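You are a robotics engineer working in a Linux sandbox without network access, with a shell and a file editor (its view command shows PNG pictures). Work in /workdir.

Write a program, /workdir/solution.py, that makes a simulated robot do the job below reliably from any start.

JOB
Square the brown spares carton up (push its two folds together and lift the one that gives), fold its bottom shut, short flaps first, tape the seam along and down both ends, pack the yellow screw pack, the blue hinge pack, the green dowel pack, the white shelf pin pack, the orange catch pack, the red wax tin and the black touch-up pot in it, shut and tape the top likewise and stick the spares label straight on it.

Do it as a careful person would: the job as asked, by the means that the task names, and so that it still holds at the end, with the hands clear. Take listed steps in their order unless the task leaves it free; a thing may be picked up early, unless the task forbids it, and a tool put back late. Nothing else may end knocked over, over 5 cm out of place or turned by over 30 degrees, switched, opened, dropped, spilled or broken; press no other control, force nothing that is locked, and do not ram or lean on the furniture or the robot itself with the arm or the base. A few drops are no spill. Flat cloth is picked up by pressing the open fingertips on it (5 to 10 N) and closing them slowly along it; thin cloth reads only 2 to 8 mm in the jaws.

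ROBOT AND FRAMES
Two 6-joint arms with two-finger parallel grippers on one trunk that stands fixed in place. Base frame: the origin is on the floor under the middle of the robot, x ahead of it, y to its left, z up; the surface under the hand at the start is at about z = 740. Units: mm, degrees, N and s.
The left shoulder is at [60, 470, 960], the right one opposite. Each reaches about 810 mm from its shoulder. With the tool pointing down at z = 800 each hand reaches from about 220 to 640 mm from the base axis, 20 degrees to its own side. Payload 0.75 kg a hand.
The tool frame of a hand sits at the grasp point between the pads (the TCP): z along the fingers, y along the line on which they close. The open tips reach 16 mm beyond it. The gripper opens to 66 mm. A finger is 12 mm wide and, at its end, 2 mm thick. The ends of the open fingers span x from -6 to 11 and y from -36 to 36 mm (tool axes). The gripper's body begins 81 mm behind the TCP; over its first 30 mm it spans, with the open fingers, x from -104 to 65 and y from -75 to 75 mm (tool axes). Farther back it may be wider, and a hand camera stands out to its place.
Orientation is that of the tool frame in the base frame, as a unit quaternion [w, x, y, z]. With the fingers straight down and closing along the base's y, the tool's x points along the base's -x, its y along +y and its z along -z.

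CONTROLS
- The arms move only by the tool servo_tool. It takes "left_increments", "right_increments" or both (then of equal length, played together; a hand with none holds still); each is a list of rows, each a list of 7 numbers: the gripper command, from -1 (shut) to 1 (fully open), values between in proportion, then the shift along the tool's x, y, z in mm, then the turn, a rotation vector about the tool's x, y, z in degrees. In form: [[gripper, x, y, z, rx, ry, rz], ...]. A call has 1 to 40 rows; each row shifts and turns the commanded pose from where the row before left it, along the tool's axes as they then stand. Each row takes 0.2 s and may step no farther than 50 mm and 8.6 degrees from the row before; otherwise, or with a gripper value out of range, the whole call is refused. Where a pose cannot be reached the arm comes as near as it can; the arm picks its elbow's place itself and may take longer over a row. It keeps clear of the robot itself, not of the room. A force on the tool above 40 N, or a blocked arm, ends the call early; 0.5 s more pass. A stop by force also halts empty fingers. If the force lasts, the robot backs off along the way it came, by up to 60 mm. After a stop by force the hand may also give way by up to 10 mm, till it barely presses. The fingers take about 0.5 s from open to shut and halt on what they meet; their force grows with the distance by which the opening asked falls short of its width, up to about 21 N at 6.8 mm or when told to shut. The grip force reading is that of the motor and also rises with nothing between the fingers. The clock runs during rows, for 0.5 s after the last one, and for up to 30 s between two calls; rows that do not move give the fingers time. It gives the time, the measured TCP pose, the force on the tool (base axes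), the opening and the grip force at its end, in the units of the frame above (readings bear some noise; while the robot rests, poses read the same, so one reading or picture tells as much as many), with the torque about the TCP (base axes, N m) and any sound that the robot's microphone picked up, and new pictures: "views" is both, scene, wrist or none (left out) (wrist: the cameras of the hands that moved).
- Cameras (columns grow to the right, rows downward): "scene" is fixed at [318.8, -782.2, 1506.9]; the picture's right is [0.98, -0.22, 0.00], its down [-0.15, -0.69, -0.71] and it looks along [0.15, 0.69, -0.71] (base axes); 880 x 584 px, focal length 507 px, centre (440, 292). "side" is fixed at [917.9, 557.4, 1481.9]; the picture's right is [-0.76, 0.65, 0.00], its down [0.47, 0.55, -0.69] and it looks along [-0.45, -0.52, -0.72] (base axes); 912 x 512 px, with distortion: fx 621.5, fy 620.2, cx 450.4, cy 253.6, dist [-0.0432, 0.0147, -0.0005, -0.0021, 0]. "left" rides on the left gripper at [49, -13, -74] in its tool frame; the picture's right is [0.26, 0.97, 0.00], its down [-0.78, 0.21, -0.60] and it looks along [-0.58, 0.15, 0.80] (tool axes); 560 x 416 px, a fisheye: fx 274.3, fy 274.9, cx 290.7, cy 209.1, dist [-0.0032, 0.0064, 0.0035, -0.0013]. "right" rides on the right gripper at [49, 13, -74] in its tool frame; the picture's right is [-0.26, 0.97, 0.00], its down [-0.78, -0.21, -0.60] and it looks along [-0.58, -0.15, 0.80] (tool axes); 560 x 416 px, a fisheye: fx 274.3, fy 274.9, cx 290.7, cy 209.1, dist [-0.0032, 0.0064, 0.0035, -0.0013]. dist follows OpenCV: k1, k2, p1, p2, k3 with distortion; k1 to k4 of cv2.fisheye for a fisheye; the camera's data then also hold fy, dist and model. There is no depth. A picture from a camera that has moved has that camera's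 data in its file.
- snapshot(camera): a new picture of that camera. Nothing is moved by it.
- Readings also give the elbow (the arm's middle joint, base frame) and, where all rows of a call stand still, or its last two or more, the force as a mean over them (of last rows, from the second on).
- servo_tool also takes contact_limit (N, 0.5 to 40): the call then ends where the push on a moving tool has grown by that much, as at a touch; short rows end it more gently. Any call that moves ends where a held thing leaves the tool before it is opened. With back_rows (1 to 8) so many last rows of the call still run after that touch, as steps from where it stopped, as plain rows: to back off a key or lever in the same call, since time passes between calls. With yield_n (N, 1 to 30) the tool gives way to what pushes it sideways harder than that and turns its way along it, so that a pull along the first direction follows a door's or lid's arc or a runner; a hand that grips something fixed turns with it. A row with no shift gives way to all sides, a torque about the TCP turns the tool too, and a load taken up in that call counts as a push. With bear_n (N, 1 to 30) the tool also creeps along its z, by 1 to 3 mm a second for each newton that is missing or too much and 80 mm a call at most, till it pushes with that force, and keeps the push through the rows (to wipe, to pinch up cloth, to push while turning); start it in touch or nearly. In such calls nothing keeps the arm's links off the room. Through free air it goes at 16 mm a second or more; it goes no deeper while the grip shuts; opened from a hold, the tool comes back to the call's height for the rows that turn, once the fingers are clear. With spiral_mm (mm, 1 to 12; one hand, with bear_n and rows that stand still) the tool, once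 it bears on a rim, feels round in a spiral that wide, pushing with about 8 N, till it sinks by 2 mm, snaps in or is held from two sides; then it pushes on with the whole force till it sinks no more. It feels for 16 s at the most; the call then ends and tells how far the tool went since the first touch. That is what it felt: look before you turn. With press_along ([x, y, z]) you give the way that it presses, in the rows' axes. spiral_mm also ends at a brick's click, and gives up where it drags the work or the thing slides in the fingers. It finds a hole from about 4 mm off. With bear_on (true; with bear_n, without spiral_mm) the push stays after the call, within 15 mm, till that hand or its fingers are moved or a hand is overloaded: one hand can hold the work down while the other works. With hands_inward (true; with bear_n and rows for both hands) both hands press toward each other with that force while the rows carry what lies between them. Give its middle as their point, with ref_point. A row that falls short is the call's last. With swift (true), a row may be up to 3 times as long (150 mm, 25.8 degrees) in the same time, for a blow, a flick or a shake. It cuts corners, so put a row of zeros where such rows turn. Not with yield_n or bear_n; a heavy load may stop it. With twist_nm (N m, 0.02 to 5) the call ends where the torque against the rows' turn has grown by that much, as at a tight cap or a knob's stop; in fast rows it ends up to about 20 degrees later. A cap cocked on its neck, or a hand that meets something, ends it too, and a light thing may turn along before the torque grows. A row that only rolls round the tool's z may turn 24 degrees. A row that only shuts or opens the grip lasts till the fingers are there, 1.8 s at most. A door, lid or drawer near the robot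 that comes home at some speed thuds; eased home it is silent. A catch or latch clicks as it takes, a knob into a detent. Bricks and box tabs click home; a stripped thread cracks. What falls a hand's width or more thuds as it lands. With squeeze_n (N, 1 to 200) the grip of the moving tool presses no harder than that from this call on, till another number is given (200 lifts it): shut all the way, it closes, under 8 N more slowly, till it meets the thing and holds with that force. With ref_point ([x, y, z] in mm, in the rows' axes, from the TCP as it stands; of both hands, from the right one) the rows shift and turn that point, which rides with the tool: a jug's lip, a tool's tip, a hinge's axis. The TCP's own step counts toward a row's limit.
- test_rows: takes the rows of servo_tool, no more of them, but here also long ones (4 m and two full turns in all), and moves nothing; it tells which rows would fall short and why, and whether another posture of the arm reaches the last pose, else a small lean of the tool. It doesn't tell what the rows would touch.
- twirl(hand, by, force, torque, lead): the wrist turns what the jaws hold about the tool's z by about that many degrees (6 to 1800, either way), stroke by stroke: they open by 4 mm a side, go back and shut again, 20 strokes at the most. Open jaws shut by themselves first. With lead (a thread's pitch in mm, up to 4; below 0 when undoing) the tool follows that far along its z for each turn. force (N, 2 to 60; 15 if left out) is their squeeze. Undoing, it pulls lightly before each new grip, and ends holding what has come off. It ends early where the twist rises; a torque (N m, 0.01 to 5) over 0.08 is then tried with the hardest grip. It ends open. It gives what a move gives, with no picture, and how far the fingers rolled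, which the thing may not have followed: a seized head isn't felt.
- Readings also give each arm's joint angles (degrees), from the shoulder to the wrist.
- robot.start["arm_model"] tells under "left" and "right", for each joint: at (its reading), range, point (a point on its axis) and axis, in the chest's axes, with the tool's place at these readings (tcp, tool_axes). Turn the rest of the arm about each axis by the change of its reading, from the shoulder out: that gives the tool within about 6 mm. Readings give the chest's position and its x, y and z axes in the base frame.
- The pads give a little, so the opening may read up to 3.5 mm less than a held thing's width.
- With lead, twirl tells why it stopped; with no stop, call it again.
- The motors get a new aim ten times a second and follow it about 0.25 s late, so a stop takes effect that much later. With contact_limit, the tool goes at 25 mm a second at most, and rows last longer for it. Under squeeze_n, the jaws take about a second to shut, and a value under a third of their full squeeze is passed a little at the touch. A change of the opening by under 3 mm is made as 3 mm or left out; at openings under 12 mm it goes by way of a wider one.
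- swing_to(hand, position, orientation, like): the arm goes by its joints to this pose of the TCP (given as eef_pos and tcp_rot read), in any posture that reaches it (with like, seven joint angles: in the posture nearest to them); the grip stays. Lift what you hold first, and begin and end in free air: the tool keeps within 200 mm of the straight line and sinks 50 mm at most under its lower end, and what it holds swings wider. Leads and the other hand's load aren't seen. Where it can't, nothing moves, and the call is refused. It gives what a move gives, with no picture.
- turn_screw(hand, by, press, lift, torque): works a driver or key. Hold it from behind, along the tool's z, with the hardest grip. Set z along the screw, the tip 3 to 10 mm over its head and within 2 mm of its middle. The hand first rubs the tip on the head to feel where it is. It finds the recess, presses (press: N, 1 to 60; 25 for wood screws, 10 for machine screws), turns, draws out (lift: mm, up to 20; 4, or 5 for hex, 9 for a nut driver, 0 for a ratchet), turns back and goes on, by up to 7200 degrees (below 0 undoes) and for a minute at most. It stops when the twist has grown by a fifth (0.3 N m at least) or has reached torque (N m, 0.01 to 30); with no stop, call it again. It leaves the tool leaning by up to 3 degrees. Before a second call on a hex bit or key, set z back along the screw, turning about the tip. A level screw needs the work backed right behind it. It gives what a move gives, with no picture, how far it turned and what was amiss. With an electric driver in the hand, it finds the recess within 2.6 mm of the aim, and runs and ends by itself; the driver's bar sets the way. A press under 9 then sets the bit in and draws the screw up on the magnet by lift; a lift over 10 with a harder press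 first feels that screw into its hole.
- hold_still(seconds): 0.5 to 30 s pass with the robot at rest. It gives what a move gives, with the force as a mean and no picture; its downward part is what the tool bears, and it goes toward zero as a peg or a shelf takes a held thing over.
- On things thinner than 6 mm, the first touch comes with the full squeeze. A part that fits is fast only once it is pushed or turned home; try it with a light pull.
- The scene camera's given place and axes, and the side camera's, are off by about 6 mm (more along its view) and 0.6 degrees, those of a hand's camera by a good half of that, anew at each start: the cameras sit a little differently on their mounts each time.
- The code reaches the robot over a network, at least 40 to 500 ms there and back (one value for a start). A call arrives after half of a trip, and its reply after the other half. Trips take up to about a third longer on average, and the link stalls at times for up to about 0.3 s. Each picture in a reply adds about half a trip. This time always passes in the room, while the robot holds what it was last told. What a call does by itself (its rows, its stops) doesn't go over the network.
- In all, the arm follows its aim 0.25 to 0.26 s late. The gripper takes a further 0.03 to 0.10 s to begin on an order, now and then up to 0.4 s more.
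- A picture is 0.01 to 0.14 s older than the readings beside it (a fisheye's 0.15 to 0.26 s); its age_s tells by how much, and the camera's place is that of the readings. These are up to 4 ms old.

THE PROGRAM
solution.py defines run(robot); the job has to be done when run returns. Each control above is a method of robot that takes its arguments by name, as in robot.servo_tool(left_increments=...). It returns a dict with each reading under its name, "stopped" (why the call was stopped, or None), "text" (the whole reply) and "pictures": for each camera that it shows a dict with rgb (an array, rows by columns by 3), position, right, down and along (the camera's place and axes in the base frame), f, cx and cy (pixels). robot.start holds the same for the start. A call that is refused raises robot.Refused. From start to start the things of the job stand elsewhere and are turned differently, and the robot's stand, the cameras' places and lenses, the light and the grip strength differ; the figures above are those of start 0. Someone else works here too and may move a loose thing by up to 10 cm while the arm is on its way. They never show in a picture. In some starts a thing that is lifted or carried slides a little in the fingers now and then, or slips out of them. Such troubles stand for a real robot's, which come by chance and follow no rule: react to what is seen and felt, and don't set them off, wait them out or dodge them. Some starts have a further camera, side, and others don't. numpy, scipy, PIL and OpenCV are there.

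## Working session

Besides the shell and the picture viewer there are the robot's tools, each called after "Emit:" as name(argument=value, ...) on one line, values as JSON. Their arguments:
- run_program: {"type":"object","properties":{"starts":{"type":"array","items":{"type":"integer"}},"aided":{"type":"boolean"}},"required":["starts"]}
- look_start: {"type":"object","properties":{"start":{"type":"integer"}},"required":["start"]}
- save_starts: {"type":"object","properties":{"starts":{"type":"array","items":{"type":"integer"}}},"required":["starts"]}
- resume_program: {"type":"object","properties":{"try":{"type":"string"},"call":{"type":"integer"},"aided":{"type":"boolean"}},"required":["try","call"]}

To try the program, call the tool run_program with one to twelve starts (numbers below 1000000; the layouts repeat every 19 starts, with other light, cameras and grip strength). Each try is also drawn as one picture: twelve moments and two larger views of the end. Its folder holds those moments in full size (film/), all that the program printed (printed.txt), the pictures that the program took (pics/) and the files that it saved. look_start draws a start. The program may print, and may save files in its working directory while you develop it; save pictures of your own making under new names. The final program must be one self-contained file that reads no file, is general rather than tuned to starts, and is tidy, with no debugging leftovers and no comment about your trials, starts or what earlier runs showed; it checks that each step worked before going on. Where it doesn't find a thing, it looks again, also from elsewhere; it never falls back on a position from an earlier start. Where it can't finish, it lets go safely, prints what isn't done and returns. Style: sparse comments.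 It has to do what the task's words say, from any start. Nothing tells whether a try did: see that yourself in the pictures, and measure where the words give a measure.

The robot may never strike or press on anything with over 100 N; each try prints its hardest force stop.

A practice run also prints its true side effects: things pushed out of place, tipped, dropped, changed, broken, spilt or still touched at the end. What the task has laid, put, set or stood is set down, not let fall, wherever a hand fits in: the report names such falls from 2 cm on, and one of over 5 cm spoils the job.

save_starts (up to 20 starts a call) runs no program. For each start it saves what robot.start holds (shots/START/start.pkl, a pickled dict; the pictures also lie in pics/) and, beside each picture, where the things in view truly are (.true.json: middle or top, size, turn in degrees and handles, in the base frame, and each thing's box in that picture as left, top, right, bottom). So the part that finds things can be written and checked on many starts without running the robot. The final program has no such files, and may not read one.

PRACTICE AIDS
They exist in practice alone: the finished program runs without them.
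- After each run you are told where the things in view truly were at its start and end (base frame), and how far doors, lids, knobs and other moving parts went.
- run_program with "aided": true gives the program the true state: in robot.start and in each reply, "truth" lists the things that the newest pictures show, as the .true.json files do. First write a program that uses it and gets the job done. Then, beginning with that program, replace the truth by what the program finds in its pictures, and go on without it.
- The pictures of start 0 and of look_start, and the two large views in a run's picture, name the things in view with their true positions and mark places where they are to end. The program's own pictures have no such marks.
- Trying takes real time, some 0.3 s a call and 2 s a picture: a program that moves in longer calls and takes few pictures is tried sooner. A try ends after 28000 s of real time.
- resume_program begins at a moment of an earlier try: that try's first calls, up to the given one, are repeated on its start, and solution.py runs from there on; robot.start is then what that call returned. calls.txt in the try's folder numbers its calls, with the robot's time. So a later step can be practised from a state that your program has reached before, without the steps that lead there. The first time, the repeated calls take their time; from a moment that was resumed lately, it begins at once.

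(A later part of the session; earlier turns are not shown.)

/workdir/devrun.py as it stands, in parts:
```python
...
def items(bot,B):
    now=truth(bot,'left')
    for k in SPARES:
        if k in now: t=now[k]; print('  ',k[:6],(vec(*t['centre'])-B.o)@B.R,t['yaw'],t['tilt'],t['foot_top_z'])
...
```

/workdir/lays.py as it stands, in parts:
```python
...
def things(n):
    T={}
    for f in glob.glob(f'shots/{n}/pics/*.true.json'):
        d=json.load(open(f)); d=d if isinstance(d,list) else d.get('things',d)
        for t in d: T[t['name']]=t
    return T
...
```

```bash
cd /workdir; cat p3_job.py
```

```text
# ---------------------------------------------------------------- the carton

LONG, WIDE, FLAP, CARD = 122.0, 87.0, 87.0, 3.5  # half sizes between mid-planes, flap length, thickness
RIM = {'bottom': TABLE + 186.5, 'top': TABLE + 103}  # height of the long flaps' creases
WORK = vec(482, 45, -90)  # where the carton is squared up
STAND = vec(365, 0, -90)
PACKING = vec(360, -25, -90)
TAPING = vec(358, -125, -29)
NO_FORCE = np.zeros(3)


class Place:
    """Level axes: a along the carton toward the right hand's end, b across it."""

    def __init__(self, pose, z):
        self.pose, self.o, self.R = vec(*pose[:3]), vec(pose[0], pose[1], z), rot(Z, pose[2])
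        self.a, self.b, self.yaw = self.R[:, 0], self.R[:, 1], pose[2]

    def at(self, *v):
        return self.o + self.R @ vec(*v)


def facing(h, p, lean, roll=0):
    return tool(heading(p - SHOULDER[h]), lean, roll)


REST = {'left': (vec(330, 330, 1060), tool(-30, 10), 1, NO_FORCE), 'right': (vec(300, -400, 1060), tool(15, 10), 1, NO_FORCE)}


def rest(bot, hands=HANDS):
    bot.go({h: (np.r_[bot.arm[h].aim[0][:2], max(bot.arm[h].aim[0][2], 1040)], None, None, NO_FORCE) for h in hands},
           {h: REST[h] for h in hands})


def drag_flat(bot, C):
    """Slides the flat carton to the work place with a fingertip of each hand."""
    def press(pose, z, force=0):
        P = Place(pose, TABLE)
        R = {h: tool(pose[2] + 90 + 25 * SIDE[h], 15) for h in HANDS}
        return {h: (tip_at(P.at(s, -20, z), R[h]), R[h], -1, -Z * force) for h, s in zip(HANDS, (-40, 210))}
    bot.go(press(C.pose, 150), press(C.pose, 35), settle=1)
    bot.go(press(C.pose, 12), press(C.pose, 12, 7), step=6)
    bot.go(*(press(p, 12, 7) for p in steps(C.pose, WORK, 8)), step=8, turn=2)
    bot.go(press(WORK, 14), press(WORK, 70), step=12)


def square_up(bot, C):
    """The left hand pins the lower flap's ledge; the right pushes the far fold in and lifts it."""
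    RL = frame(-Z * cs(46) + C.b * sn(46), x=-C.a)

    def ledge(v, z, force=0):
        return tip_at(C.at(20, v, z), RL, -2), RL, -1, -Z * force

    def fork(s, z, lean):
        R = frame(-Z * cs(lean) - C.a * sn(lean), x=-C.b)
        return tip_at(C.at(s, -30, z), R, -33), R, 1

    def arc(t):
        return fork(120 + 160 * cs(t) + CARD * sn(t), CARD + 160 * sn(t) - CARD * cs(t), min(14 + 0.6 * t, 50 + 0.1 * t))
    bot.go({'left': ledge(-146, 60), 'right': fork(299, 70, 14)})
    bot.go({'left': ledge(-144, 10), 'right': fork(299, 3, 14)}, step=12, settle=3)
    bot.move('left', ledge(-132, 10), ledge(-124, 3), ledge(-124, 3, 12), step=3)
    C.o += C.b * 9
    bot.move('right', fork(284, 3, 14), fork(282, 20, 16), *map(arc, steps(8, 40, 8)), step=4)
    bot.move('right', *map(arc, steps(40, 138, 8)), step=8)
    bot.wait(15)
    bot.move('right', *map(arc, steps(138, 62, 8)), step=10)
    bot.go({'left': (bot.left.aim[0] + vec(-10, 0, 25), None, None, NO_FORCE), 'right': bot.shifted('right', vec(0, -30, 30))},
           {'left': (vec(290, C.o[1], 860),), 'right': bot.shifted('right', vec(0, -50, 110))}, {'left': (vec(280, C.o[1] + 10, 990),)})


def stand_up(bot, C, shear, pose, rim):
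    """Takes the lying carton by the two short flaps that face the robot and stands it with them up."""
    def pinch(c, yaw, pitch, depth=15, grip=-1, slant=0):
        Rc = rot(Z, yaw) @ rot(X, -pitch)
        R = frame(Rc @ vec(0, cs(15), -sn(15)), y=-Rc[:, 0])
        return {h: (c + Rc @ vec(SIDE[h] * LONG + slant, depth - 133.5, 30), R, grip) for h in HANDS}
    c, slant = C.at(0, 0, 88.5), 117 * cs(shear)
    out = pinch(c, C.yaw, 0, -26, 1, slant)
    bot.go({h: (p + vec(-10, -40 * SIDE[h], 140), R, 1) for h, (p, R, _) in out.items()})
    bot.go(out, settle=1)
    bot.go(pinch(c, C.yaw, 0, 15, 1, slant), step=10)
    bot.jaws(HANDS, -1)
    if min(arm.width for arm in bot.arm.values()) < 1.2:
        raise Stuck('a short flap was missed')
    keys = np.array([[*c, C.yaw, 0], [*c + 25 * Z, C.yaw, 0], [c[0] - 15, c[1] / 2, 915, -90, 30],
                     [410, 0, 917, -90, 60], [*STAND[:2], 900, -90, 90], [*pose[:2], rim - 28, pose[2], 90], [*pose[:2], rim - 51, pose[2], 90]])
    way = [k for a, b in zip(keys, keys[1:]) for k in steps(a, b, 10)]
    bot.go(pinch(c, C.yaw, 0), *(pinch(k[:3], *k[3:]) for k in way), step=12, turn=4, hold=2)
    bot.jaws(HANDS, 0)
    bot.go(pinch(keys[-1, :3], pose[2], 90, -35, 0), step=12)


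def fold_short(bot, B, start, most):
    """Bends both short flaps past flat, so that they stay nearly shut."""
    def push(t, out=0, up=0, bent=0):
        way = {}
        for h in HANDS:
            o = B.a * SIDE[h]
            along, face = Z * cs(t) - o * sn(t), o * cs(t) + Z * sn(t)
            R = frame(-Z * cs(20) - o * sn(20), x=-o)
            p = B.o + o * (LONG + out) + Z * (up - 4) + 66 * along + 1.7 * face
            way[h] = (tip_at(p - R[:, 0] * 6 * cs(np.clip(t, 0, 90)), R), R, 0.6, -face * 3.5 * bent)
        return way
    bot.go(push(start, 25 - start / 4, 75))
    bot.go(push(start, 16 - start / 3), settle=1)
    bot.go(*(push(t, bent=min(1, (t - start) / 25)) for t in np.r_[start, steps(start, most, 10)]), step=10)
    bot.wait(15)
    bot.go(*(push(t) for t in steps(most, 50, 12)), push(45, up=75), step=15)


def spread(bot, B, short):
    """Bends a pair of top flaps outward, to make room for the hand."""
    def push(t, inside=0, up=0, force=0):
        way = {}
        for h in HANDS:
            o = SIDE[h] * (B.a if short else -B.b)
            along, face = Z * cs(t) + o * sn(t), Z * sn(t) - o * cs(t)
            R = frame(-Z * cs(12) - B.a * SIDE[h] * sn(12), x=-o) if short else tool(B.yaw + 90 + 90 * SIDE[h], 35)
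            p = B.o + o * ((LONG if short else WIDE) - inside) + Z * (up - 4 * short) + 66 * along + (3 + 7 * cs(t)) * face
            way[h] = (tip_at(p, R), R, 0.6 if short else -1, -face * force)
        return way
    bot.go(push(0, 15, 70))
    bot.go(push(0, 15), settle=1)
    bot.go(*(push(t, force=(3 if short else 5) * min(1, t / 25)) for t in np.r_[0, steps(0, 88, 8)]), step=8, hold=15)
    report(bot, B)
    bot.go(*(push(t) for t in steps(88, 25, 12)), push(25, up=70), step=15)


def carry(bot, B, pose, weight, splayed=0):
    """Lifts the carton by its two long flaps, first raising them if they are splayed, and sets it down at another pose."""
    def pinch(pose, up=0, grip=-1, force=0, out=0, bent=splayed > 0):
        P, way = Place(pose, B.o[2]), {}
        for h, lean in zip(HANDS, (30, 14)):
            a, o = P.a * SIDE[h], -P.b * SIDE[h]
            way[h] = (P.o + a * 28 + o * (WIDE + out) + Z * (74 + up), frame(-Z * cs(lean) - a * sn(lean), x=a), grip, Z * force / 2 - o * 4 * bent)
        return way

    def arc(pose, t, clear=0, up=0):
        return pinch(pose, FLAP * (cs(t) - 1) + up, 1, 0, max(0, FLAP * sn(t) - 30 + clear), np.clip((splayed - t) / 35, 0, 1))
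    bot.go(arc(B.pose, splayed, 18, 70))
    bot.go(arc(B.pose, splayed, 18), step=12, settle=1)
    if splayed:
        bot.go(*(arc(B.pose, t) for t in np.linspace(splayed, 20, 6)), pinch(B.pose, 0, 1), step=8)
    bot.jaws(HANDS, -1, squeeze_n=200)
    if min(arm.width for arm in bot.arm.values()) < 1.2:
        raise Stuck('a long flap was missed')
    bot.go(pinch(B.pose, 12, force=weight), *(pinch(p, 12, force=weight) for p in steps(B.pose, pose, 10)), step=10, turn=4)
    report(bot, B)
    bot.go(pinch(pose), step=4, settle=1, tol=2)
    bot.jaws(HANDS, 1)
    bot.go(*(arc(pose, t) for t in np.linspace(0, splayed, 6)), arc(pose, splayed, 12, 60), step=12)


def fold_long(bot, B, start):
    """Pushes both long flaps shut, then holds them with the two fingers of the left hand."""
    tools = {'left': tool(B.yaw - 45, 38), 'right': tool(B.yaw + 90, 30)}

    def push(t, out=0, up=0, force=0):
        way = {}
        for h, R in tools.items():
            o = -B.b * SIDE[h]
            along, face = Z * cs(t) - o * sn(t), o * cs(t) + Z * sn(t)
            p = B.o + o * (WIDE + out) + Z * up + 56 * along + (3 + 3 * cs(t)) * face
            way[h] = (tip_at(p, R), R, -1, -face * force)
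        return way
    bot.go(push(start, 25 - start * 0.6, 80))
    bot.go(push(start, 16 - start * 0.7), settle=1)
    for a, z in ((start, 30), (30, 55), (55, 78)):
        bot.go(*(push(t, force=6.5 * min(1, (t - start) / (20 - start / 2))) for t in steps(a, z, 6)), step=6, settle=2, tol=2.5)
        report(bot, B)
    bot.go(push(84, force=7), push(90, force=11), step=6)
    report(bot, B)
    bot.wait(12)
    bot.left.trim *= 0
    bot.move('left', push(90)['left'], push(70, up=70)['left'], hold_shut(B, 8, 95))
    bot.move('left', hold_shut(B, 8, 66), settle=1)
    bot.move('left', hold_shut(B, 0, 30, 3), hold_shut(B, 0, 4, 10), step=6)
    bot.right.trim *= 0
    bot.go({'right': push(90)['right'], 'left': hold_shut(B, 0, 4, 20)}, {'right': push(90, up=25)['right']},
           {'right': push(90, 50, 110)['right']})


def hold_shut(B, v, z, force=0):
    R = tool(B.yaw - 20, 38)
    return tip_at(B.at(-68, v, z), R), R, 1, -Z * force


# ---------------------------------------------------------------- the tape gun

ROLLER, GUN_MASS_AT, GUN_WEIGHT = vec(235, -31, 0), vec(120, 8, -3), 4.5  # from the middle of the handle
SPLAY = 33  # angle between the fingers and the handle while the gun hangs


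class Gun:
    """Where the gun lay, and how it sits in the jaws: the grip point in its own frame and its angle to the fingers."""

    def __init__(self, home, arm):
        self.home, self.roll_offset, self.grip, self.splay = home, arm.offset[5], vec(-13, 0, -9), SPLAY

    def hand(self, roller, yaw, lean=0, push=NO_FORCE):
        """The waypoint that puts the roller there and presses with push; the gun twists in the jaws under load."""
        G = rot(Z, yaw) @ rot(Y, 90) @ rot(Z, lean)
        p = roller + G @ (self.grip - ROLLER)
        moment = (np.cross(roller - p, push) + np.cross(G @ (GUN_MASS_AT - self.grip), Z * GUN_WEIGHT)) / 1000
        R = rot(G[:, 2], 7.5 * np.tanh(moment @ G[:, 2] / 0.55)) @ frame(G @ vec(cs(self.splay), 0, -sn(self.splay)), y=-G[:, 1])
        return p + G[:, 1] * 2.5 * (push @ G[:, 1]), R, -1, np.r_[push + Z * GUN_WEIGHT, moment]

    def on(self, B, a, z, lean=0, along=0, up=0, v=0):
        return self.hand(B.at(a, v, z), B.yaw - 90, lean, B.a * along + Z * up)

    def resting(self, pitch, lean, x):
        """The waypoint with the nose on the board and the handle raised, canted or swung to keep the wrist off its stop."""
        rise, raised = 258 * sn(pitch) - 12 * sn(pitch) ** 2 + 29 * (cs(pitch) - 1), min(1, pitch / 40)
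        for k in np.arange(0, 20, 0.5):
            p = self.home.at(x, 240 * cs(pitch) * sn(k * raised), rise)
            R = rot(self.home.a, k * (raised - 1)) @ tool(self.home.yaw - k * raised, lean, 180)
            if -170 < ik('right', p, R)[5] - self.roll_offset < 0:
                break
        return p, R, -1, Z * min(pitch / 6, 2 + pitch / 45)

    def way_to(self, B):
        turns = np.linspace(self.home.yaw - 20, B.yaw - 90, 6)
        spots = np.linspace(vec(370, -380, 1100), vec(430, -370, 1100), 6)
        return [(p, tool(yaw, 14 - self.splay, 180), -1, Z * GUN_WEIGHT) for p, yaw in zip(spots, turns)] + [self.on(B, 185, 865 - B.o[2])]


def take_gun(bot, gun):
    """Grips the handle from above and lifts it, so that the gun pivots nose down in the jaws."""
    G, R = gun.home, gun.resting(0, 6, 0)[1]
    bot.move('right', (G.at(0, 20, 150), tool(G.yaw - 25, 10, 180), 0.7), (G.at(0, 0, 45), rot(Z, -5) @ R), settle=1)
    bot.move('right', (G.o, R), step=10, settle=1)
    bot.jaws(['right'], -1)
    if not 18 < bot.right.width < 28:
        raise Stuck('the tape gun was missed')
    back = (370 - G.o[0]) / G.a[0]
    way = [gun.resting(p, min(6, 90 - SPLAY - p), back * p / 76) for p in steps(0, 76, 8)]
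    bot.move('right', *way, (way[-1][0] + 70 * Z, rot(Z, -5) @ way[-1][1], -1, Z * GUN_WEIGHT), step=10, turn=3)


def put_gun(bot, B, gun):
    way = [gun.resting(p, 6 + p / 8, 250 * (1 - cs(p))) for p in np.linspace(56, 0, 8)]
    bot.move('right', *gun.way_to(B)[::-1], (way[0][0] + 80 * Z, rot(Z, -5) @ way[0][1]), step=20, turn=5)
    bot.move('right', *way, (gun.home.at(0, 0, -3),), step=10, turn=3, hold=2)
    bot.jaws(['right'], 0.7)
    bot.move('right', (gun.home.at(0, 0, 45), rot(Z, -5) @ way[-1][1]), (gun.home.at(0, 20, 150), tool(gun.home.yaw - 25, 10, 180)), step=15)


def steady(B, z, force=0):
    R = tool(B.yaw - 40, 42)
    return tip_at(B.at(15, 62, z), R), R, -1, -Z * force


def tape(bot, B, gun, again=False):
    def roll(*spots, step=5, **k):
        bot.move('right', *(gun.on(B, *s) for s in spots), step=step, turn=3, hold=2, **k)
        gunstate(bot, B)
    low = -44 if B.o[2] < RIM['bottom'] else -58
    if not again:
        bot.move('right', *gun.way_to(B), step=20, turn=5)
        roll((165, low, 3), step=10, settle=1)
    _, _, _, gun.splay, grip = gun_in_hand(bot); gun.grip = grip * vec(1, 0, 1)
    roll((150, low, 3), step=10, settle=1)
    mark(bot, 'wall')
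    a, free = 136, bot.right.width
    gun.splay -= 3
    roll((a, low, 3), (a, low, 3, -3))
    while bot.right.width < free + 1.3 and a > 116:
        a -= 4
        roll((a, low, 3, -3))
    _, _, _, gun.splay, grip = gun_in_hand(bot); gun.grip = grip * vec(1, 0, 1)
    roll((a, -30, 4, -3, 1), (a, -12, 5, -3, 1))
    roll((140, -10, 3), (144, 8, 0))
    roll((136, 25, -3), (112, 25, -6))
    roll((112, 14, -6), (112, 14, -6, 0, -7))
    roll((100, 14, -6, -1.2, -7), (0, 14, -6, -1.2, -7))
    mark(bot, 'half')
    bot.move('left', hold_shut(B, 0, 4), hold_shut(B, 0, 50), (B.at(-100, 200, 110),))
    roll((-85, 14, -6, -1.2, -7))
    bot.move('left', (B.at(-20, 200, 110), steady(B, 0)[1], -1), steady(B, 50))
    bot.move('left', steady(B, 3), steady(B, 3, 12), step=8)
    mark(bot, 'end')
    finish(bot, B, gun, roll)


def finish(bot, B, gun, roll):
    low = -46 if B.o[2] < RIM['bottom'] else -62
    roll((-106, 14, -6, -1.2, -7))
    roll((-112, 14, -6, 0, -2), (-116, 24, -6))
    roll((-130, 24, 20), (-140, 18, 40))
    roll((-150, 4, 54), (-154, -24, 54))
    roll((-134, -18, 54), (-134, -18, 54, 3))
    roll((-134, -30, 54, 3, -1))
    roll((-134, low, 54, 3, -1))
    mark(bot, 'down')
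    roll((-134, low, 45, 3, 0))
    roll((-134, low, 35, 2, 0))
    roll((-165, low + 5, 30))
    report(bot, B)
    bot.move('left', steady(B, 3), steady(B, 70), (B.at(-20, 200, 110),), REST['left'])
    bot.move('right', gun.on(B, -170, 45, 5), gun.on(B, -20, 45, 0, v=-60), gun.on(B, 170, 45, 0, v=-130), step=20, turn=5)


def squeeze(c, yaw, roll=0, tilt=0, force=0, out=0, grip=1):
    """Fingertips on both end walls, on the line through c. They only grip when nearly head-on."""
    Rc, way = rot(Z, yaw) @ rot(X, -roll), {}
    for h in HANDS:
        n, w = -SIDE[h] * Rc[:, 0], Rc[:, 2]
        R = frame(n * cs(tilt) - w * sn(tilt), x=-n * sn(tilt) - w * cs(tilt))
        way[h] = (tip_at(c - n * (LONG + 3 + out), R), R, grip, n * force)
    return way


def slide(bot, B, pose):
    """Turns the carton between the hands, pushes it lengthwise to the pose and turns it again."""
    def hold(k, tilt=60, force=0, out=0, up=0):
        return squeeze(vec(k[0], k[1], B.o[2] - 40 + up), k[2], 0, tilt, force, out)
    course = np.clip(-90 + wrap(heading(pose - B.pose) + 90, 180), -108, -50)
    end = B.pose[:2] + vec(cs(course), sn(course)) * (pose[1] - B.pose[1]) / sn(course)
    keys = np.array([B.pose, [*B.pose[:2], course], [*end, course], [*end, pose[2]]])
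    bot.go(hold(keys[0], 75, out=25, up=90))
    bot.go(hold(keys[0], out=22), hold(keys[0], out=2), step=10)
    for a, b in zip(keys, keys[1:]):
        bot.go(hold(a, force=6), *(hold(k, force=6) for k in steps(a, b, 8)), step=8, turn=4)
        report(bot, Place(b, 0)); print(b)
    bot.go(hold(keys[-1], out=2), hold(keys[-1], out=25), hold(keys[-1], 75, out=30, up=90), step=12)


def lay_down(bot, B):
    """Lifts the taped carton and lays it on its side, the open end toward the robot."""
    def hold(k, force=8, out=0, tilt=0):
        return squeeze(k[:3], k[3], k[4] + 20, tilt, force, out, 0.4)
    c, end = B.at(0, -50, -50), vec(WORK[0], 0, TABLE + WIDE + 51)
    keys = np.array([[*c, B.yaw, 0], [*c + 30 * Z, B.yaw, 0], [*(c + end)[:2] / 2, 935, -90, 45], [*end + 30 * Z, -90, 90], [*end, -90, 90]])
    bot.go(hold(keys[0], 0, 30, 8), hold(keys[0], 0, 10, 5), step=15, settle=1)
    bot.go(hold(keys[0], 0), hold(keys[0]), step=3)
    for a, b in zip(keys, keys[1:]):
        bot.go(*(hold(k) for k in steps(a, b, 10)), step=10, turn=4)
        report(bot)
    bot.go(hold(keys[-1], 0), hold(keys[-1], 0, 25), step=6)
    bot.go(hold(keys[-1] + vec(-30, 0, 110, 0, 0), 0, 45))


# ---------------------------------------------------------------- the spares

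BOARD, FLOOR = TABLE + 9, TABLE + 7.5
# size; place in the carton, low things where the short flaps dip in; lean of the hand; grip off the middle
SPARES = {'yellow screw pack': ((72, 48, 35), (-4, -33, 0), 25, 0),
          'blue hinge pack': ((76, 44, 26), (-71, 33, 0), -10, 18),
          'green dowel pack': ((68, 45, 40), (12, 33, 0), 25, 0),
          'white shelf pin pack': ((56, 40, 30), (-80, -33, 0), -10, 12),
          'orange catch pack': ((64, 40, 28), (76, -33, 0), 28, -12),
          'red wax tin': ((52, 52, 24), (82, 33, 0), 28, 0),
          'black touch-up pot': ((42, 42, 40), (-4, -30, 35), 25, 0)}


def pack(bot, B, name, P):
    """Takes one of the spares from its place P and sets it down in the carton."""
    (length, width, height), (a, b, z), lean, off = SPARES[name]
    hold = vec(off, 0, height - 1)
    yaw = -90 if length == width else -90 + wrap(P.yaw + 90, 180)
    yaw += 180 * (lean < 0)
    G = rot(Z, yaw)
    p, R = P.o + G @ hold, G @ tool(0, lean)
    high = np.r_[p[:2], 918 + height], R
    bot.move('left', (*high, 1))
    bot.move('left', (p + 45 * Z, R), settle=2)
    bot.move('left', (p, R), step=12, settle=1, tol=2)
    bot.jaws(['left'], -1, squeeze_n=12)
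    print(name, bot.left.width, bot.left.miss)
    if abs(bot.left.width - width + 1) > 5:
        raise Stuck(f'the {name} was missed')
    cant = 0 if z else 16 * np.sign(b)
    G = B.R @ rot(X, cant)
    q, R = B.at(a, b, FLOOR - B.o[2] + z + 2 + width / 2 * abs(sn(cant))) + G @ hold, G @ tool(0, lean)
    over = np.r_[(q - B.R @ vec(a / 4, b / 3, 0))[:2], 918 + height], R
    bot.move('left', (p + 30 * Z,), high, over, step=20)
    bot.move('left', (q + 45 * Z, R), step=15, settle=2)
    bot.move('left', (q, R), step=8, settle=1)
    print('   ', bot.left.width, bot.left.miss)
    bot.jaws(['left'], min(1, (width + 12) / 33 - 1))
    bot.move('left', (q - R[:, 2] * 25,), over, step=20)
```

```bash
cd /workdir; cat old/exp_label.py; echo ------; cat exp.py; echo ------; cat dry.py; echo ------; cat dx.py; echo ------; cat vt.py; echo ------; cat t6.py; echo ------; cat t7.py; echo -----; cat lays.py; cat mk.py; cat vv.py
```

```text
def lab(bot,B,cams=('scene',)):
    t=None
    for c in cams: t=truth(bot,c).get('spares label',t)
    print('  ',t and ((vec(*t['centre'])-B.o)@B.R,t['yaw']-B.yaw,t['tilt'],vec(*t['foot_top_z'])-B.o[2]),'tip',(bot.right.p+16*bot.right.R[:,2]-B.o)@B.R,'w',bot.right.width,[h for h in bot.heard if h]); bot.heard=[]
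def run(robot):
    bot=begin(robot,'060','laid_label')
    L=Place([436,-502,0],824); B=Place([348.6,-128.5,-24],RIM['top']); P=Place([*B.at(0,40,0)[:2],B.yaw],B.o[2]+2)
    def pinch(P,x,z=0,grip=-1,pitch=30,y=0):
        R=frame(P.a*cs(pitch)-Z*sn(pitch),x=-P.b); return tip_at(P.at(x,y,z),R),R,grip
    def dab(x,y,z,force=0,grip=-1):
        R=tool(B.yaw-90,20); return tip_at(P.at(x,y,z),R),R,grip,-Z*force
    bot.move('left',dab(20,30,70),dab(20,0,15),settle=1)
    bot.move('left',dab(20,0,1),dab(20,0,1,6),step=4); lab(bot,P)
    bot.move('right',pinch(P,-44,11,-0.55),hold=4); lab(bot,P)
    bot.move('right',pinch(P,-54,11,-0.55),step=3); lab(bot,P)
    bot.move('right',pinch(P,-66,11,-0.55),step=3); lab(bot,P)
    bot.move('right',pinch(P,-80,14,-0.55),step=3); lab(bot,P)
    bot.move('right',pinch(P,-80,70,-0.55),step=10); lab(bot,P)
    bot.move('left',dab(20,0,1),dab(20,0,25),step=6); lab(bot,P); mark(bot,'freed')
    bot.move('right',pinch(P,-30,100,y=-200),step=15)
    for y in (0,-26,26):
        bot.move('left',dab(10,y,15),dab(10,y,1),dab(10,y,1,4),dab(-50,y,1,4),dab(-50,y,1),dab(-50,y,15),step=6); lab(bot,P)
        bot.move('left',dab(0,y,15),dab(0,y,1),dab(0,y,1,4),dab(50,y,1,4),dab(50,y,1),dab(50,y,15),step=6); lab(bot,P)
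    bot.move('left',dab(0,60,110,0,1)); truth(bot,'left'); report(bot,B)
------
def lab(bot,B,cams=('scene',)):
    t=None
    for c in cams: t=truth(bot,c).get('spares label',t)
    print('  ',t and ((vec(*t['centre'])-B.o)@B.R,t['yaw']-B.yaw,t['tilt'],vec(*t['foot_top_z'])-B.o[2]),'tip',(bot.right.p+16*bot.right.R[:,2]-B.o)@B.R,'w',bot.right.width,[h for h in bot.heard if h]); bot.heard=[]
def run(robot):
    bot=begin(robot,'060','laid_label')
    L=Place([436,-502,0],824); B=Place([348.6,-128.5,-24],RIM['top']); P=Place([*B.at(0,40,0)[:2],B.yaw],B.o[2]+2)
    def pinch(P,x,z=0,grip=-1,pitch=30,y=0):
        R=frame(P.a*cs(pitch)-Z*sn(pitch),x=-P.b); return tip_at(P.at(x,y,z),R),R,grip
    def dab(x,y,z,force=0,grip=-1):
        R=tool(B.yaw-90,20); return tip_at(P.at(x,y,z),R),R,grip,-Z*force
    bot.move('left',dab(20,30,70),dab(20,0,15),settle=1)
    bot.move('left',dab(20,0,1),dab(20,0,1,6),step=4); lab(bot,P)
    bot.move('right',pinch(P,-44,11,-0.55),hold=4); lab(bot,P)
    bot.move('right',pinch(P,-54,11,-0.55),step=3); lab(bot,P)
    bot.move('right',pinch(P,-66,11,-0.55),step=3); lab(bot,P)
    bot.move('right',pinch(P,-80,14,-0.55),step=3); lab(bot,P)
    bot.move('right',pinch(P,-80,70,-0.55),step=10); lab(bot,P)
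    bot.move('left',dab(20,0,1),dab(20,0,25),step=6); lab(bot,P); mark(bot,'freed')
    bot.move('right',pinch(P,-30,100,y=-200),step=15)
    for y in (0,-26,26):
        bot.move('left',dab(10,y,15),dab(10,y,1),dab(10,y,1,4),dab(-50,y,1,4),dab(-50,y,1),dab(-50,y,15),step=6); lab(bot,P)
        bot.move('left',dab(0,y,15),dab(0,y,1),dab(0,y,1,4),dab(50,y,1,4),dab(50,y,1),dab(50,y,15),step=6); lab(bot,P)
    bot.move('left',dab(0,60,110,0,1)); truth(bot,'left'); report(bot,B)
------
"runs exp.py against a kinematic stand-in to catch reach errors"
import pickle,sys,numpy as np
src=open('solution.py').read(); g={}; exec(compile(src,'solution.py','exec'),g)
globals().update({k:v for k,v in g.items() if not k.startswith('__')})
HP=np.array([(0,36,16),(0,-36,16)]+[(x,y,z) for x in(-20,20) for y in(-75,75) for z in(-70,-97)]+[(62,y,z) for y in(-25,25) for z in(-66,-88)]+[(-110,y,z) for y in(-21,21) for z in(-95,-132)]+[(42*cs(a),42*sn(a),z) for a in range(0,360,45) for z in(-110,-170,-235)],float)
def clear(p,R):
    P=p+HP@R.T; dx,dz=P[:,0]-170,P[:,2]-833
    plat=np.where((dx>0)&(dz>0),np.hypot(dx,dz),np.maximum(dx,dz)); return round(plat.min()),round(P[2:,2].min()-740)
class Fake:
    def __init__(s):
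        s.start=pickle.load(open('shots/0/start.pkl','rb')); s.pose={h:[vec(*s.start[h+'_eef_pos']),Rotation.from_quat(np.roll(s.start[h+'_tcp_rot'],-1)).as_matrix()] for h in HANDS}; s.t=0; s.n=0; s.fl={h:False for h in HANDS}; s.cl={}; s.w=3; s.minm={h:(999,) for h in HANDS}
    def rep(s):
        r={'t':s.t,'stopped':None}; s.n+=1
        for h,(p,R) in s.pose.items():
            q=ik(h,p,R,s.fl[h]); r.update({h+'_eef_pos':p,h+'_tcp_rot':np.roll(Rotation.from_matrix(R).as_quat(),1),h+'_joint angles':np.insert(q*JOINT_SIGN[h],2,0),h+'_width':s.w})
        return r
    def servo_tool(s,**k):
        for h in HANDS:
            for r in k.get(h+'_increments',[]):
                assert norm(r[1:4])<50 and norm(r[4:])<8.6,(h,r)
                p,R=s.pose[h]; s.pose[h]=[p+R@r[1:4],R@spin(r[4:])]; q=ik(h,*s.pose[h],s.fl[h]); m=min(margin(q),abs(q[4])-10)
                s.cl[h]=tuple(map(min,s.cl.get(h,(999,999)),clear(*s.pose[h])))
                if m<s.minm[h][0]: s.minm[h]=(round(m),q.round(),p.round())
        s.t+=0.5+0.2*max(len(k.get(h+'_increments',[])) for h in HANDS); return s.rep()
    def swing_to(s,hand,position,orientation,like): s.pose[hand]=[vec(*position),Rotation.from_quat(np.roll(orientation,-1)).as_matrix()]; s.fl[hand]=like[5]<0; return s.rep()
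    def hold_still(s,seconds): s.t+=seconds; return s.rep()
    def show(s,tag): print(tag,'t%.0f n%d'%(s.t,s.n),*[(h[0],m[0],*m[1].astype(int).tolist()).__repr__().replace(', ',' ') for h,m in s.minm.items() if len(m)>1],'plat/table',*s.cl.values()); s.cl={}; s.minm={h:(999,) for h in HANDS}
F=Fake(); bot=Body(F); g['report']=lambda *a,**k:None
exec(open(sys.argv[1]).read())
------
"dry run of exp.py with a fixed pose as truth"
import sys
POSE=eval(sys.argv[2]) if len(sys.argv)>2 else None
g['begin']=lambda *a,**k:bot
seq=list(POSE)
def tp(b,kind):
    p=seq.pop(0) if len(seq)>1 else seq[0]
    return Place(p,TABLE if kind in('flat','side') else RIM[kind])
g['true_pose']=tp; g['truth']=lambda *a,**k:{}; g['T'].update({'inside':{'top':[0,0,0]}}); g['mark']=lambda b,n:F.show(n); g['print']=lambda *a,**k:None
import lays,os
LT=lays.things(int(os.environ.get('LAY',0)))
def ti(b,name):
    t=LT[name]; F.w=SPARES[name][0][1]; F.show('  before '+name); return Place([*t['centre'][:2],t['yaw']],749)
g['true_gun']=lambda b:(setattr(F,'w',22),Place([348,-383,2],778))[1]; g['gunstate']=lambda *a:None; g['gun_in_hand']=lambda b:(0,0,0,33,vec(-11,0,-10)); g['true_item']=ti; g['items']=lambda *a:None
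bot.go(REST); exec(os.environ.get("PRE","")); g['run'](F); F.show('end')
------
"vision test helpers"
import pickle,time,sys,glob,os
for _f in ('p1_arm.py','p2_see.py','p2b_shapes.py'): exec(compile(open(_f).read(),_f,'exec'))
np.set_printoptions(precision=1,suppress=True,linewidth=200)
class Rb: pass
def draw(v,shape,W=400,pad=25):
    E=shape.edges; seen=v.shows(E.mean(1),shape.solids); u=v.pixel(E)
    if seen.sum()<3: lo,hi=np.zeros(2,int),np.array(v.rgb.shape[1::-1])
    else:
        lo,hi=u[seen].reshape(-1,2).min(0)-pad,u[seen].reshape(-1,2).max(0)+pad; c=(lo+hi)/2; r=max((hi-lo)[0],(hi-lo)[1]*4/3)/2; lo,hi=c-[r,r*.75],c+[r,r*.75]
    s=W/(hi[0]-lo[0]); im=cv2.warpAffine((255*(v.rgb[...,::-1]/255.)**0.8).astype(np.uint8),np.array([[s,0,-s*lo[0]],[0,s,-s*lo[1]]]),(W,W*3//4),flags=cv2.INTER_CUBIC)
    for a in (u[seen].mean(1)-lo)*s: cv2.circle(im,(int(a[0]*8),int(a[1]*8)),9,(255,255,0),-1,cv2.LINE_AA,3)
    return im
def sheet(ims,cols,lab=None):
    for i,im in enumerate(ims):
        if lab: cv2.putText(im,str(lab[i]),(3,14),0,0.45,(0,255,255),1)
    while len(ims)%cols: ims.append(ims[0]*0)
    cv2.imwrite('v/a.png',np.vstack([np.hstack(ims[i:i+cols]) for i in range(0,len(ims),cols)]))
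def old(run):
    s,out=pickle.load(open(f'runs/{run}/cal.pkl','rb')); r=Rb(); r.start=s; bot=Body(r); views=[View(bot,k,s['pictures'][k]) for k in('scene','side')]
    for o in out: bot.take(o[1]); views.append(View(bot,o[0],o[2]))
    balance(bot,views); calibrate(bot,views)
    for v in views: v.locate(bot)
    return bot,views,{t['name']:t for o in out for t in o[1].get('truth',[])}
def best(views,p,k): return sorted([v for v in views if v.shows(p[None])[0]],key=lambda v:norm(v.p-p))[:k]
------
exec(open('vt.py').read())
ims=[]
for run in('013_start0','013_start4'):
    bot,views,T=old(run); pickle.dump((views,T),open(f'v/{run}.pkl','wb')); print(bot.gain)
    c=T['brown spares carton']; tr=vec(*c['centre'][:2],c['yaw']); vs=best(views,vec(430,-60,750),40)[::10]
    t=time.time(); x,sc=search(flat_shape,(430,40,-90),vs,100,20); t1=time.time(); y,q=fit(flat_shape,x,(10,10,5),vs); print('flat',x-tr,sc,y-tr,q,DBG['n'],t1-t,time.time()-t1); ims.append(draw(vs[1],flat_shape(y)))
    for name in SPARES:
        c=T[name]; tr=vec(*c['centre'][:2],c['yaw'],BOARD); vs=best(views,vec(*c['centre']),9)[2::6]; m=lambda x:spare_shape(x,name)
        t=time.time(); x,sc=search(m,(440,320,-90,BOARD),vs,220,90*('pack' in name)); y,q=fit(m,x,(6,6,8*('pack' in name),0),vs); print(name,x-tr,'%.2f'%sc,y-tr,'%.2f'%q,DBG['n'],'%.1fs'%(time.time()-t)); ims.append(draw(vs[0],m(y)))
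    c=T['spares label']; tr=vec(*c['centre'][:2],c['yaw']+90,FEEDER); vs=best(views,vec(*c['centre']),9)[2::6]
    x,sc=search(label_shape,(480,-500,0,FEEDER),vs,130,30); y,q=fit(label_shape,x,(6,6,8,0),vs); print('label',x-tr,sc,y-tr,q); ims.append(draw(vs[0],label_shape(y)))
    c=T['red carton tape gun']; H=vec(*c['handles'][0]); vs=best(views,vec(*c['centre']),24)[::2]
    g,q=fit(lambda g:gun_shape(H,rot(Z,c['yaw']),g),gun_shape.__defaults__[0],[3]*12+[0]*3,vs); print('gun',g,q); ims.append(draw(vs[2],gun_shape(H,rot(Z,c['yaw']),g)))
sheet(ims,5)
------
exec(open('vt.py').read())
for run in('013_start0','013_start4'):
    bot,views,T=old(run); x=DBG['x']; print((x[:6]*10).round()/10,'extra',x[8:].std(0)*10,np.percentile(DBG['error'],[50,90]),DBG['bare'].sum())
    for name,m,z,k in (('spares label',label_shape,FEEDER,90),('blue hinge pack',lambda x:spare_shape(x,'blue hinge pack'),BOARD,0),('red wax tin',lambda x:spare_shape(x,'red wax tin'),BOARD,0)):
        c=T[name]; tr=vec(*c['centre'][:2],c['yaw']+k,z); print(name,end=' ')
        for v in best(views,vec(*c['centre']),12):
            y,q=fit(m,tr,(6,6,4*('tin' not in name),0),[v]); print('%s%d(%.1f %.1f)'%(v.name[0],(DBG['source']==views.index(v)).sum(),*(y-tr)[:2]) if q>0.5 else '-',end=' ')
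        print()
-----
import json,glob,numpy as np
def things(n):
    T={}
    for f in glob.glob(f'shots/{n}/pics/*.true.json'):
        d=json.load(open(f)); d=d if isinstance(d,list) else d.get('things',d)
        for t in d: T[t['name']]=t
    return T
if __name__=='__main__':
  for n in range(6,19):
    T=things(n)
    g=lambda k:next((t for nm,t in T.items() if k in nm),None)
    s=f'{n:2d} '
    c=T.get('brown spares carton'); s+='C(%d,%d,%d) '%(*c['centre'][:2],c['yaw']) if c else 'C? '
    for k in ('yellow','green','orange','black','blue','white','wax'):
        t=g(k); s+=k[:2]+('(%d,%d,%d) '%(*t['centre'][:2],t['yaw']) if t else '? ')
    t=g('spares label'); s+='L(%d,%d,%d)'%(*t['centre'][:2],t['yaw']) if t else ''
    print(s)
"mk.py RUN: call numbers of the marks"
import sys,glob,pickle
d=glob.glob('runs/'+sys.argv[1]+'*')[0]; C=[l.split() for l in open(d+'/calls.txt') if l[0].isdigit()]
print(d,[(l[1],next((c[0] for c in C if abs(float(c[1])-l[0])<0.06),None)) for l in pickle.load(open(d+'/log.pkl','rb'))][-int(sys.argv[2]) if len(sys.argv)>2 else -8:])
"vv.py run width cols file[:x0,y0,x1,y1] ... ; file = cam,index (negative from end) or number"
import sys,glob,cv2,numpy as np,os
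d=glob.glob('runs/'+sys.argv[1]+'*')[0]+'/pics/'; W=int(sys.argv[2]); cols=int(sys.argv[3]); ims=[]
for a in sys.argv[4:]:
    f,box=(a.split(':')+[''])[:2]; cam,*idx=f.split(',')
    fs=sorted(glob.glob(d+'*_'+cam+'.png'),key=lambda s:int(os.path.basename(s).split('_')[0]))
    for i in idx:
        im=cv2.imread(fs[int(i)])
        if box: x0,y0,x1,y1=map(int,box.split(',')); im=im[y0:y1,x0:x1]
        s=W/im.shape[1]; im=(255*(cv2.resize(im,None,fx=s,fy=s,interpolation=cv2.INTER_CUBIC if s>1 else cv2.INTER_AREA)/255.)**0.75).astype(np.uint8)
        cv2.putText(im,os.path.basename(fs[int(i)])[:-4],(4,14),0,0.5,(0,255,255),1); ims.append(im)
H=max(i.shape[0] for i in ims); ims=[np.pad(i,((0,H-i.shape[0]),(0,W-i.shape[1]),(0,0))) for i in ims]
while len(ims)%cols: ims.append(ims[0]*0)
cv2.imwrite('v/a.png',np.vstack([np.hstack(ims[i:i+cols]) for i in range(0,len(ims),cols)]))
```

View /workdir/start0/pics/000_scene.png

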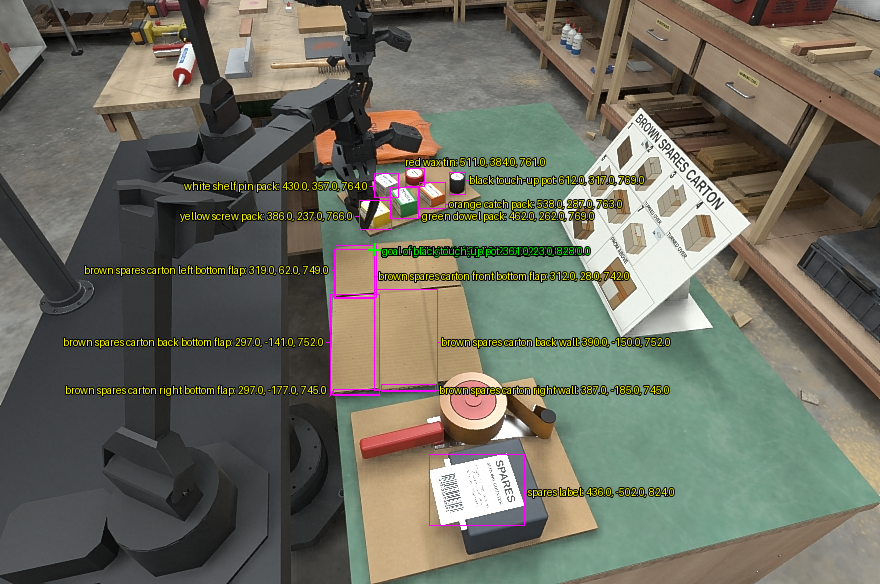

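```bash
cd /workdir; python -c "
from lays import things
import numpy as np
for n in (0,):
    T=things(n)
    for k,t in T.items(): print(k,{a:b for a,b in t.items() if a not in('name','box')})
"; ls runs | tail -70 | tr '\n' ' '; du -sh runs; df -h /workdir | tail -1
```

```text
brown spares carton {'centre': [405.0, 20.0, 742.0], 'size': [240.0, 101.0, 4.0], 'yaw': -95.0, 'tilt': 0, 'foot_top_z': [740.0, 743.0]}
yellow screw pack {'centre': [386.0, 237.0, 766.0], 'size': [72.0, 48.0, 35.0], 'yaw': -67.0, 'tilt': 0, 'foot_top_z': [749.0, 784.0]}
brown spares carton inside {'top': [361.0, 23.0, 828.0], 'size': [228.0, 158.0], 'yaw': -95.0}
blue hinge pack {'centre': [354.0, 331.0, 762.0], 'size': [76.0, 44.0, 26.0], 'yaw': -74.0, 'tilt': 0, 'foot_top_z': [749.0, 775.0]}
green dowel pack {'centre': [462.0, 262.0, 769.0], 'size': [68.0, 45.0, 40.0], 'yaw': -76.0, 'tilt': 0, 'foot_top_z': [749.0, 789.0]}
white shelf pin pack {'centre': [430.0, 357.0, 764.0], 'size': [56.0, 40.0, 30.0], 'yaw': -65.0, 'tilt': 0, 'foot_top_z': [749.0, 779.0]}
orange catch pack {'centre': [538.0, 287.0, 763.0], 'size': [64.0, 40.0, 28.0], 'yaw': -69.0, 'tilt': 0, 'foot_top_z': [749.0, 777.0]}
red wax tin {'centre': [511.0, 384.0, 761.0], 'size': [52.0, 52.0, 24.0], 'yaw': -71.0, 'tilt': 0, 'foot_top_z': [749.0, 773.0]}
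black touch-up pot {'centre': [612.0, 317.0, 769.0], 'size': [42.0, 42.0, 40.0], 'yaw': -71.0, 'tilt': 0, 'foot_top_z': [749.0, 789.0]}
spares label {'centre': [436.0, -502.0, 824.0], 'size': [76.0, 114.0, 0.0], 'yaw': -90.0, 'tilt': 0, 'foot_top_z': [823.0, 825.0]}
brown spares carton back bottom flap {'centre': [297.0, -141.0, 752.0], 'handles': [[258.0, -177.0, 752.0]], 'moves': 'turns', 'axis': [-0.09, -1.0, 0.0], 'pivot': [340.0, -145.0, 752.0], 'now': 0.0, 'shut_open': [90.0, 0.0]}
brown spares carton back wall {'centre': [390.0, -150.0, 752.0], 'moves': 'turns', 'axis': [-1.0, 0.09, 0.0], 'pivot': [379.0, -269.0, 750.0], 'now': 178.0, 'shut_open': [90.0, 0.0]}
brown spares carton front bottom flap {'centre': [312.0, 28.0, 742.0], 'handles': [[280.0, 70.0, 742.0]], 'moves': 'turns', 'axis': [0.09, 1.0, 0.0], 'pivot': [355.0, 24.0, 742.0], 'now': 0.0, 'shut_open': [90.0, 0.0]}
brown spares carton right bottom flap {'centre': [297.0, -177.0, 745.0], 'handles': [[265.0, -146.0, 744.0]], 'moves': 'turns', 'axis': [0.09, 1.0, -0.03], 'pivot': [340.0, -181.0, 745.0], 'now': -0.0, 'shut_open': [90.0, 0.0]}
brown spares carton left bottom flap {'centre': [319.0, 62.0, 749.0], 'handles': [[281.0, 38.0, 750.0]], 'moves': 'turns', 'axis': [-0.09, -1.0, 0.03], 'pivot': [362.0, 59.0, 749.0], 'now': 0.0, 'shut_open': [90.0, 0.0]}
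brown spares carton right wall {'centre': [387.0, -185.0, 745.0], 'moves': 'turns', 'axis': [-1.0, 0.09, 0.0], 'pivot': [394.0, -100.0, 743.0], 'now': 2.0, 'shut_open': [90.0, 0.0]}
002_start1 003_start0 004_start0 005_start0 006_start0 007_start0 008_start0 009_start0 010_start0 011_start0 012_start0 013_start0 013_start4 014_start0 015_start0 016_start0 017_start0 018_start0 019_start0 020_start0 021_start0 022_start0 023_start0 024_start0 025_start0 026_start0 027_start0 028_start0 029_start0 030_start0 031_start0 032_start0 033_start0 034_start0 035_start0 036_start0 037_start0 038_start0 039_start0 040_start0 041_start0 042_start0 043_start0 044_start0 045_start0 046_start0 047_start0 048_start0 049_start0 050_start0 051_start0 052_start0 053_start0 054_start0 055_start0 056_start0 057_start0 058_start0 059_start0 060_start0 061_start0 1005M	runs
/dev/vda        252G  3.3G   78G   5% /
```

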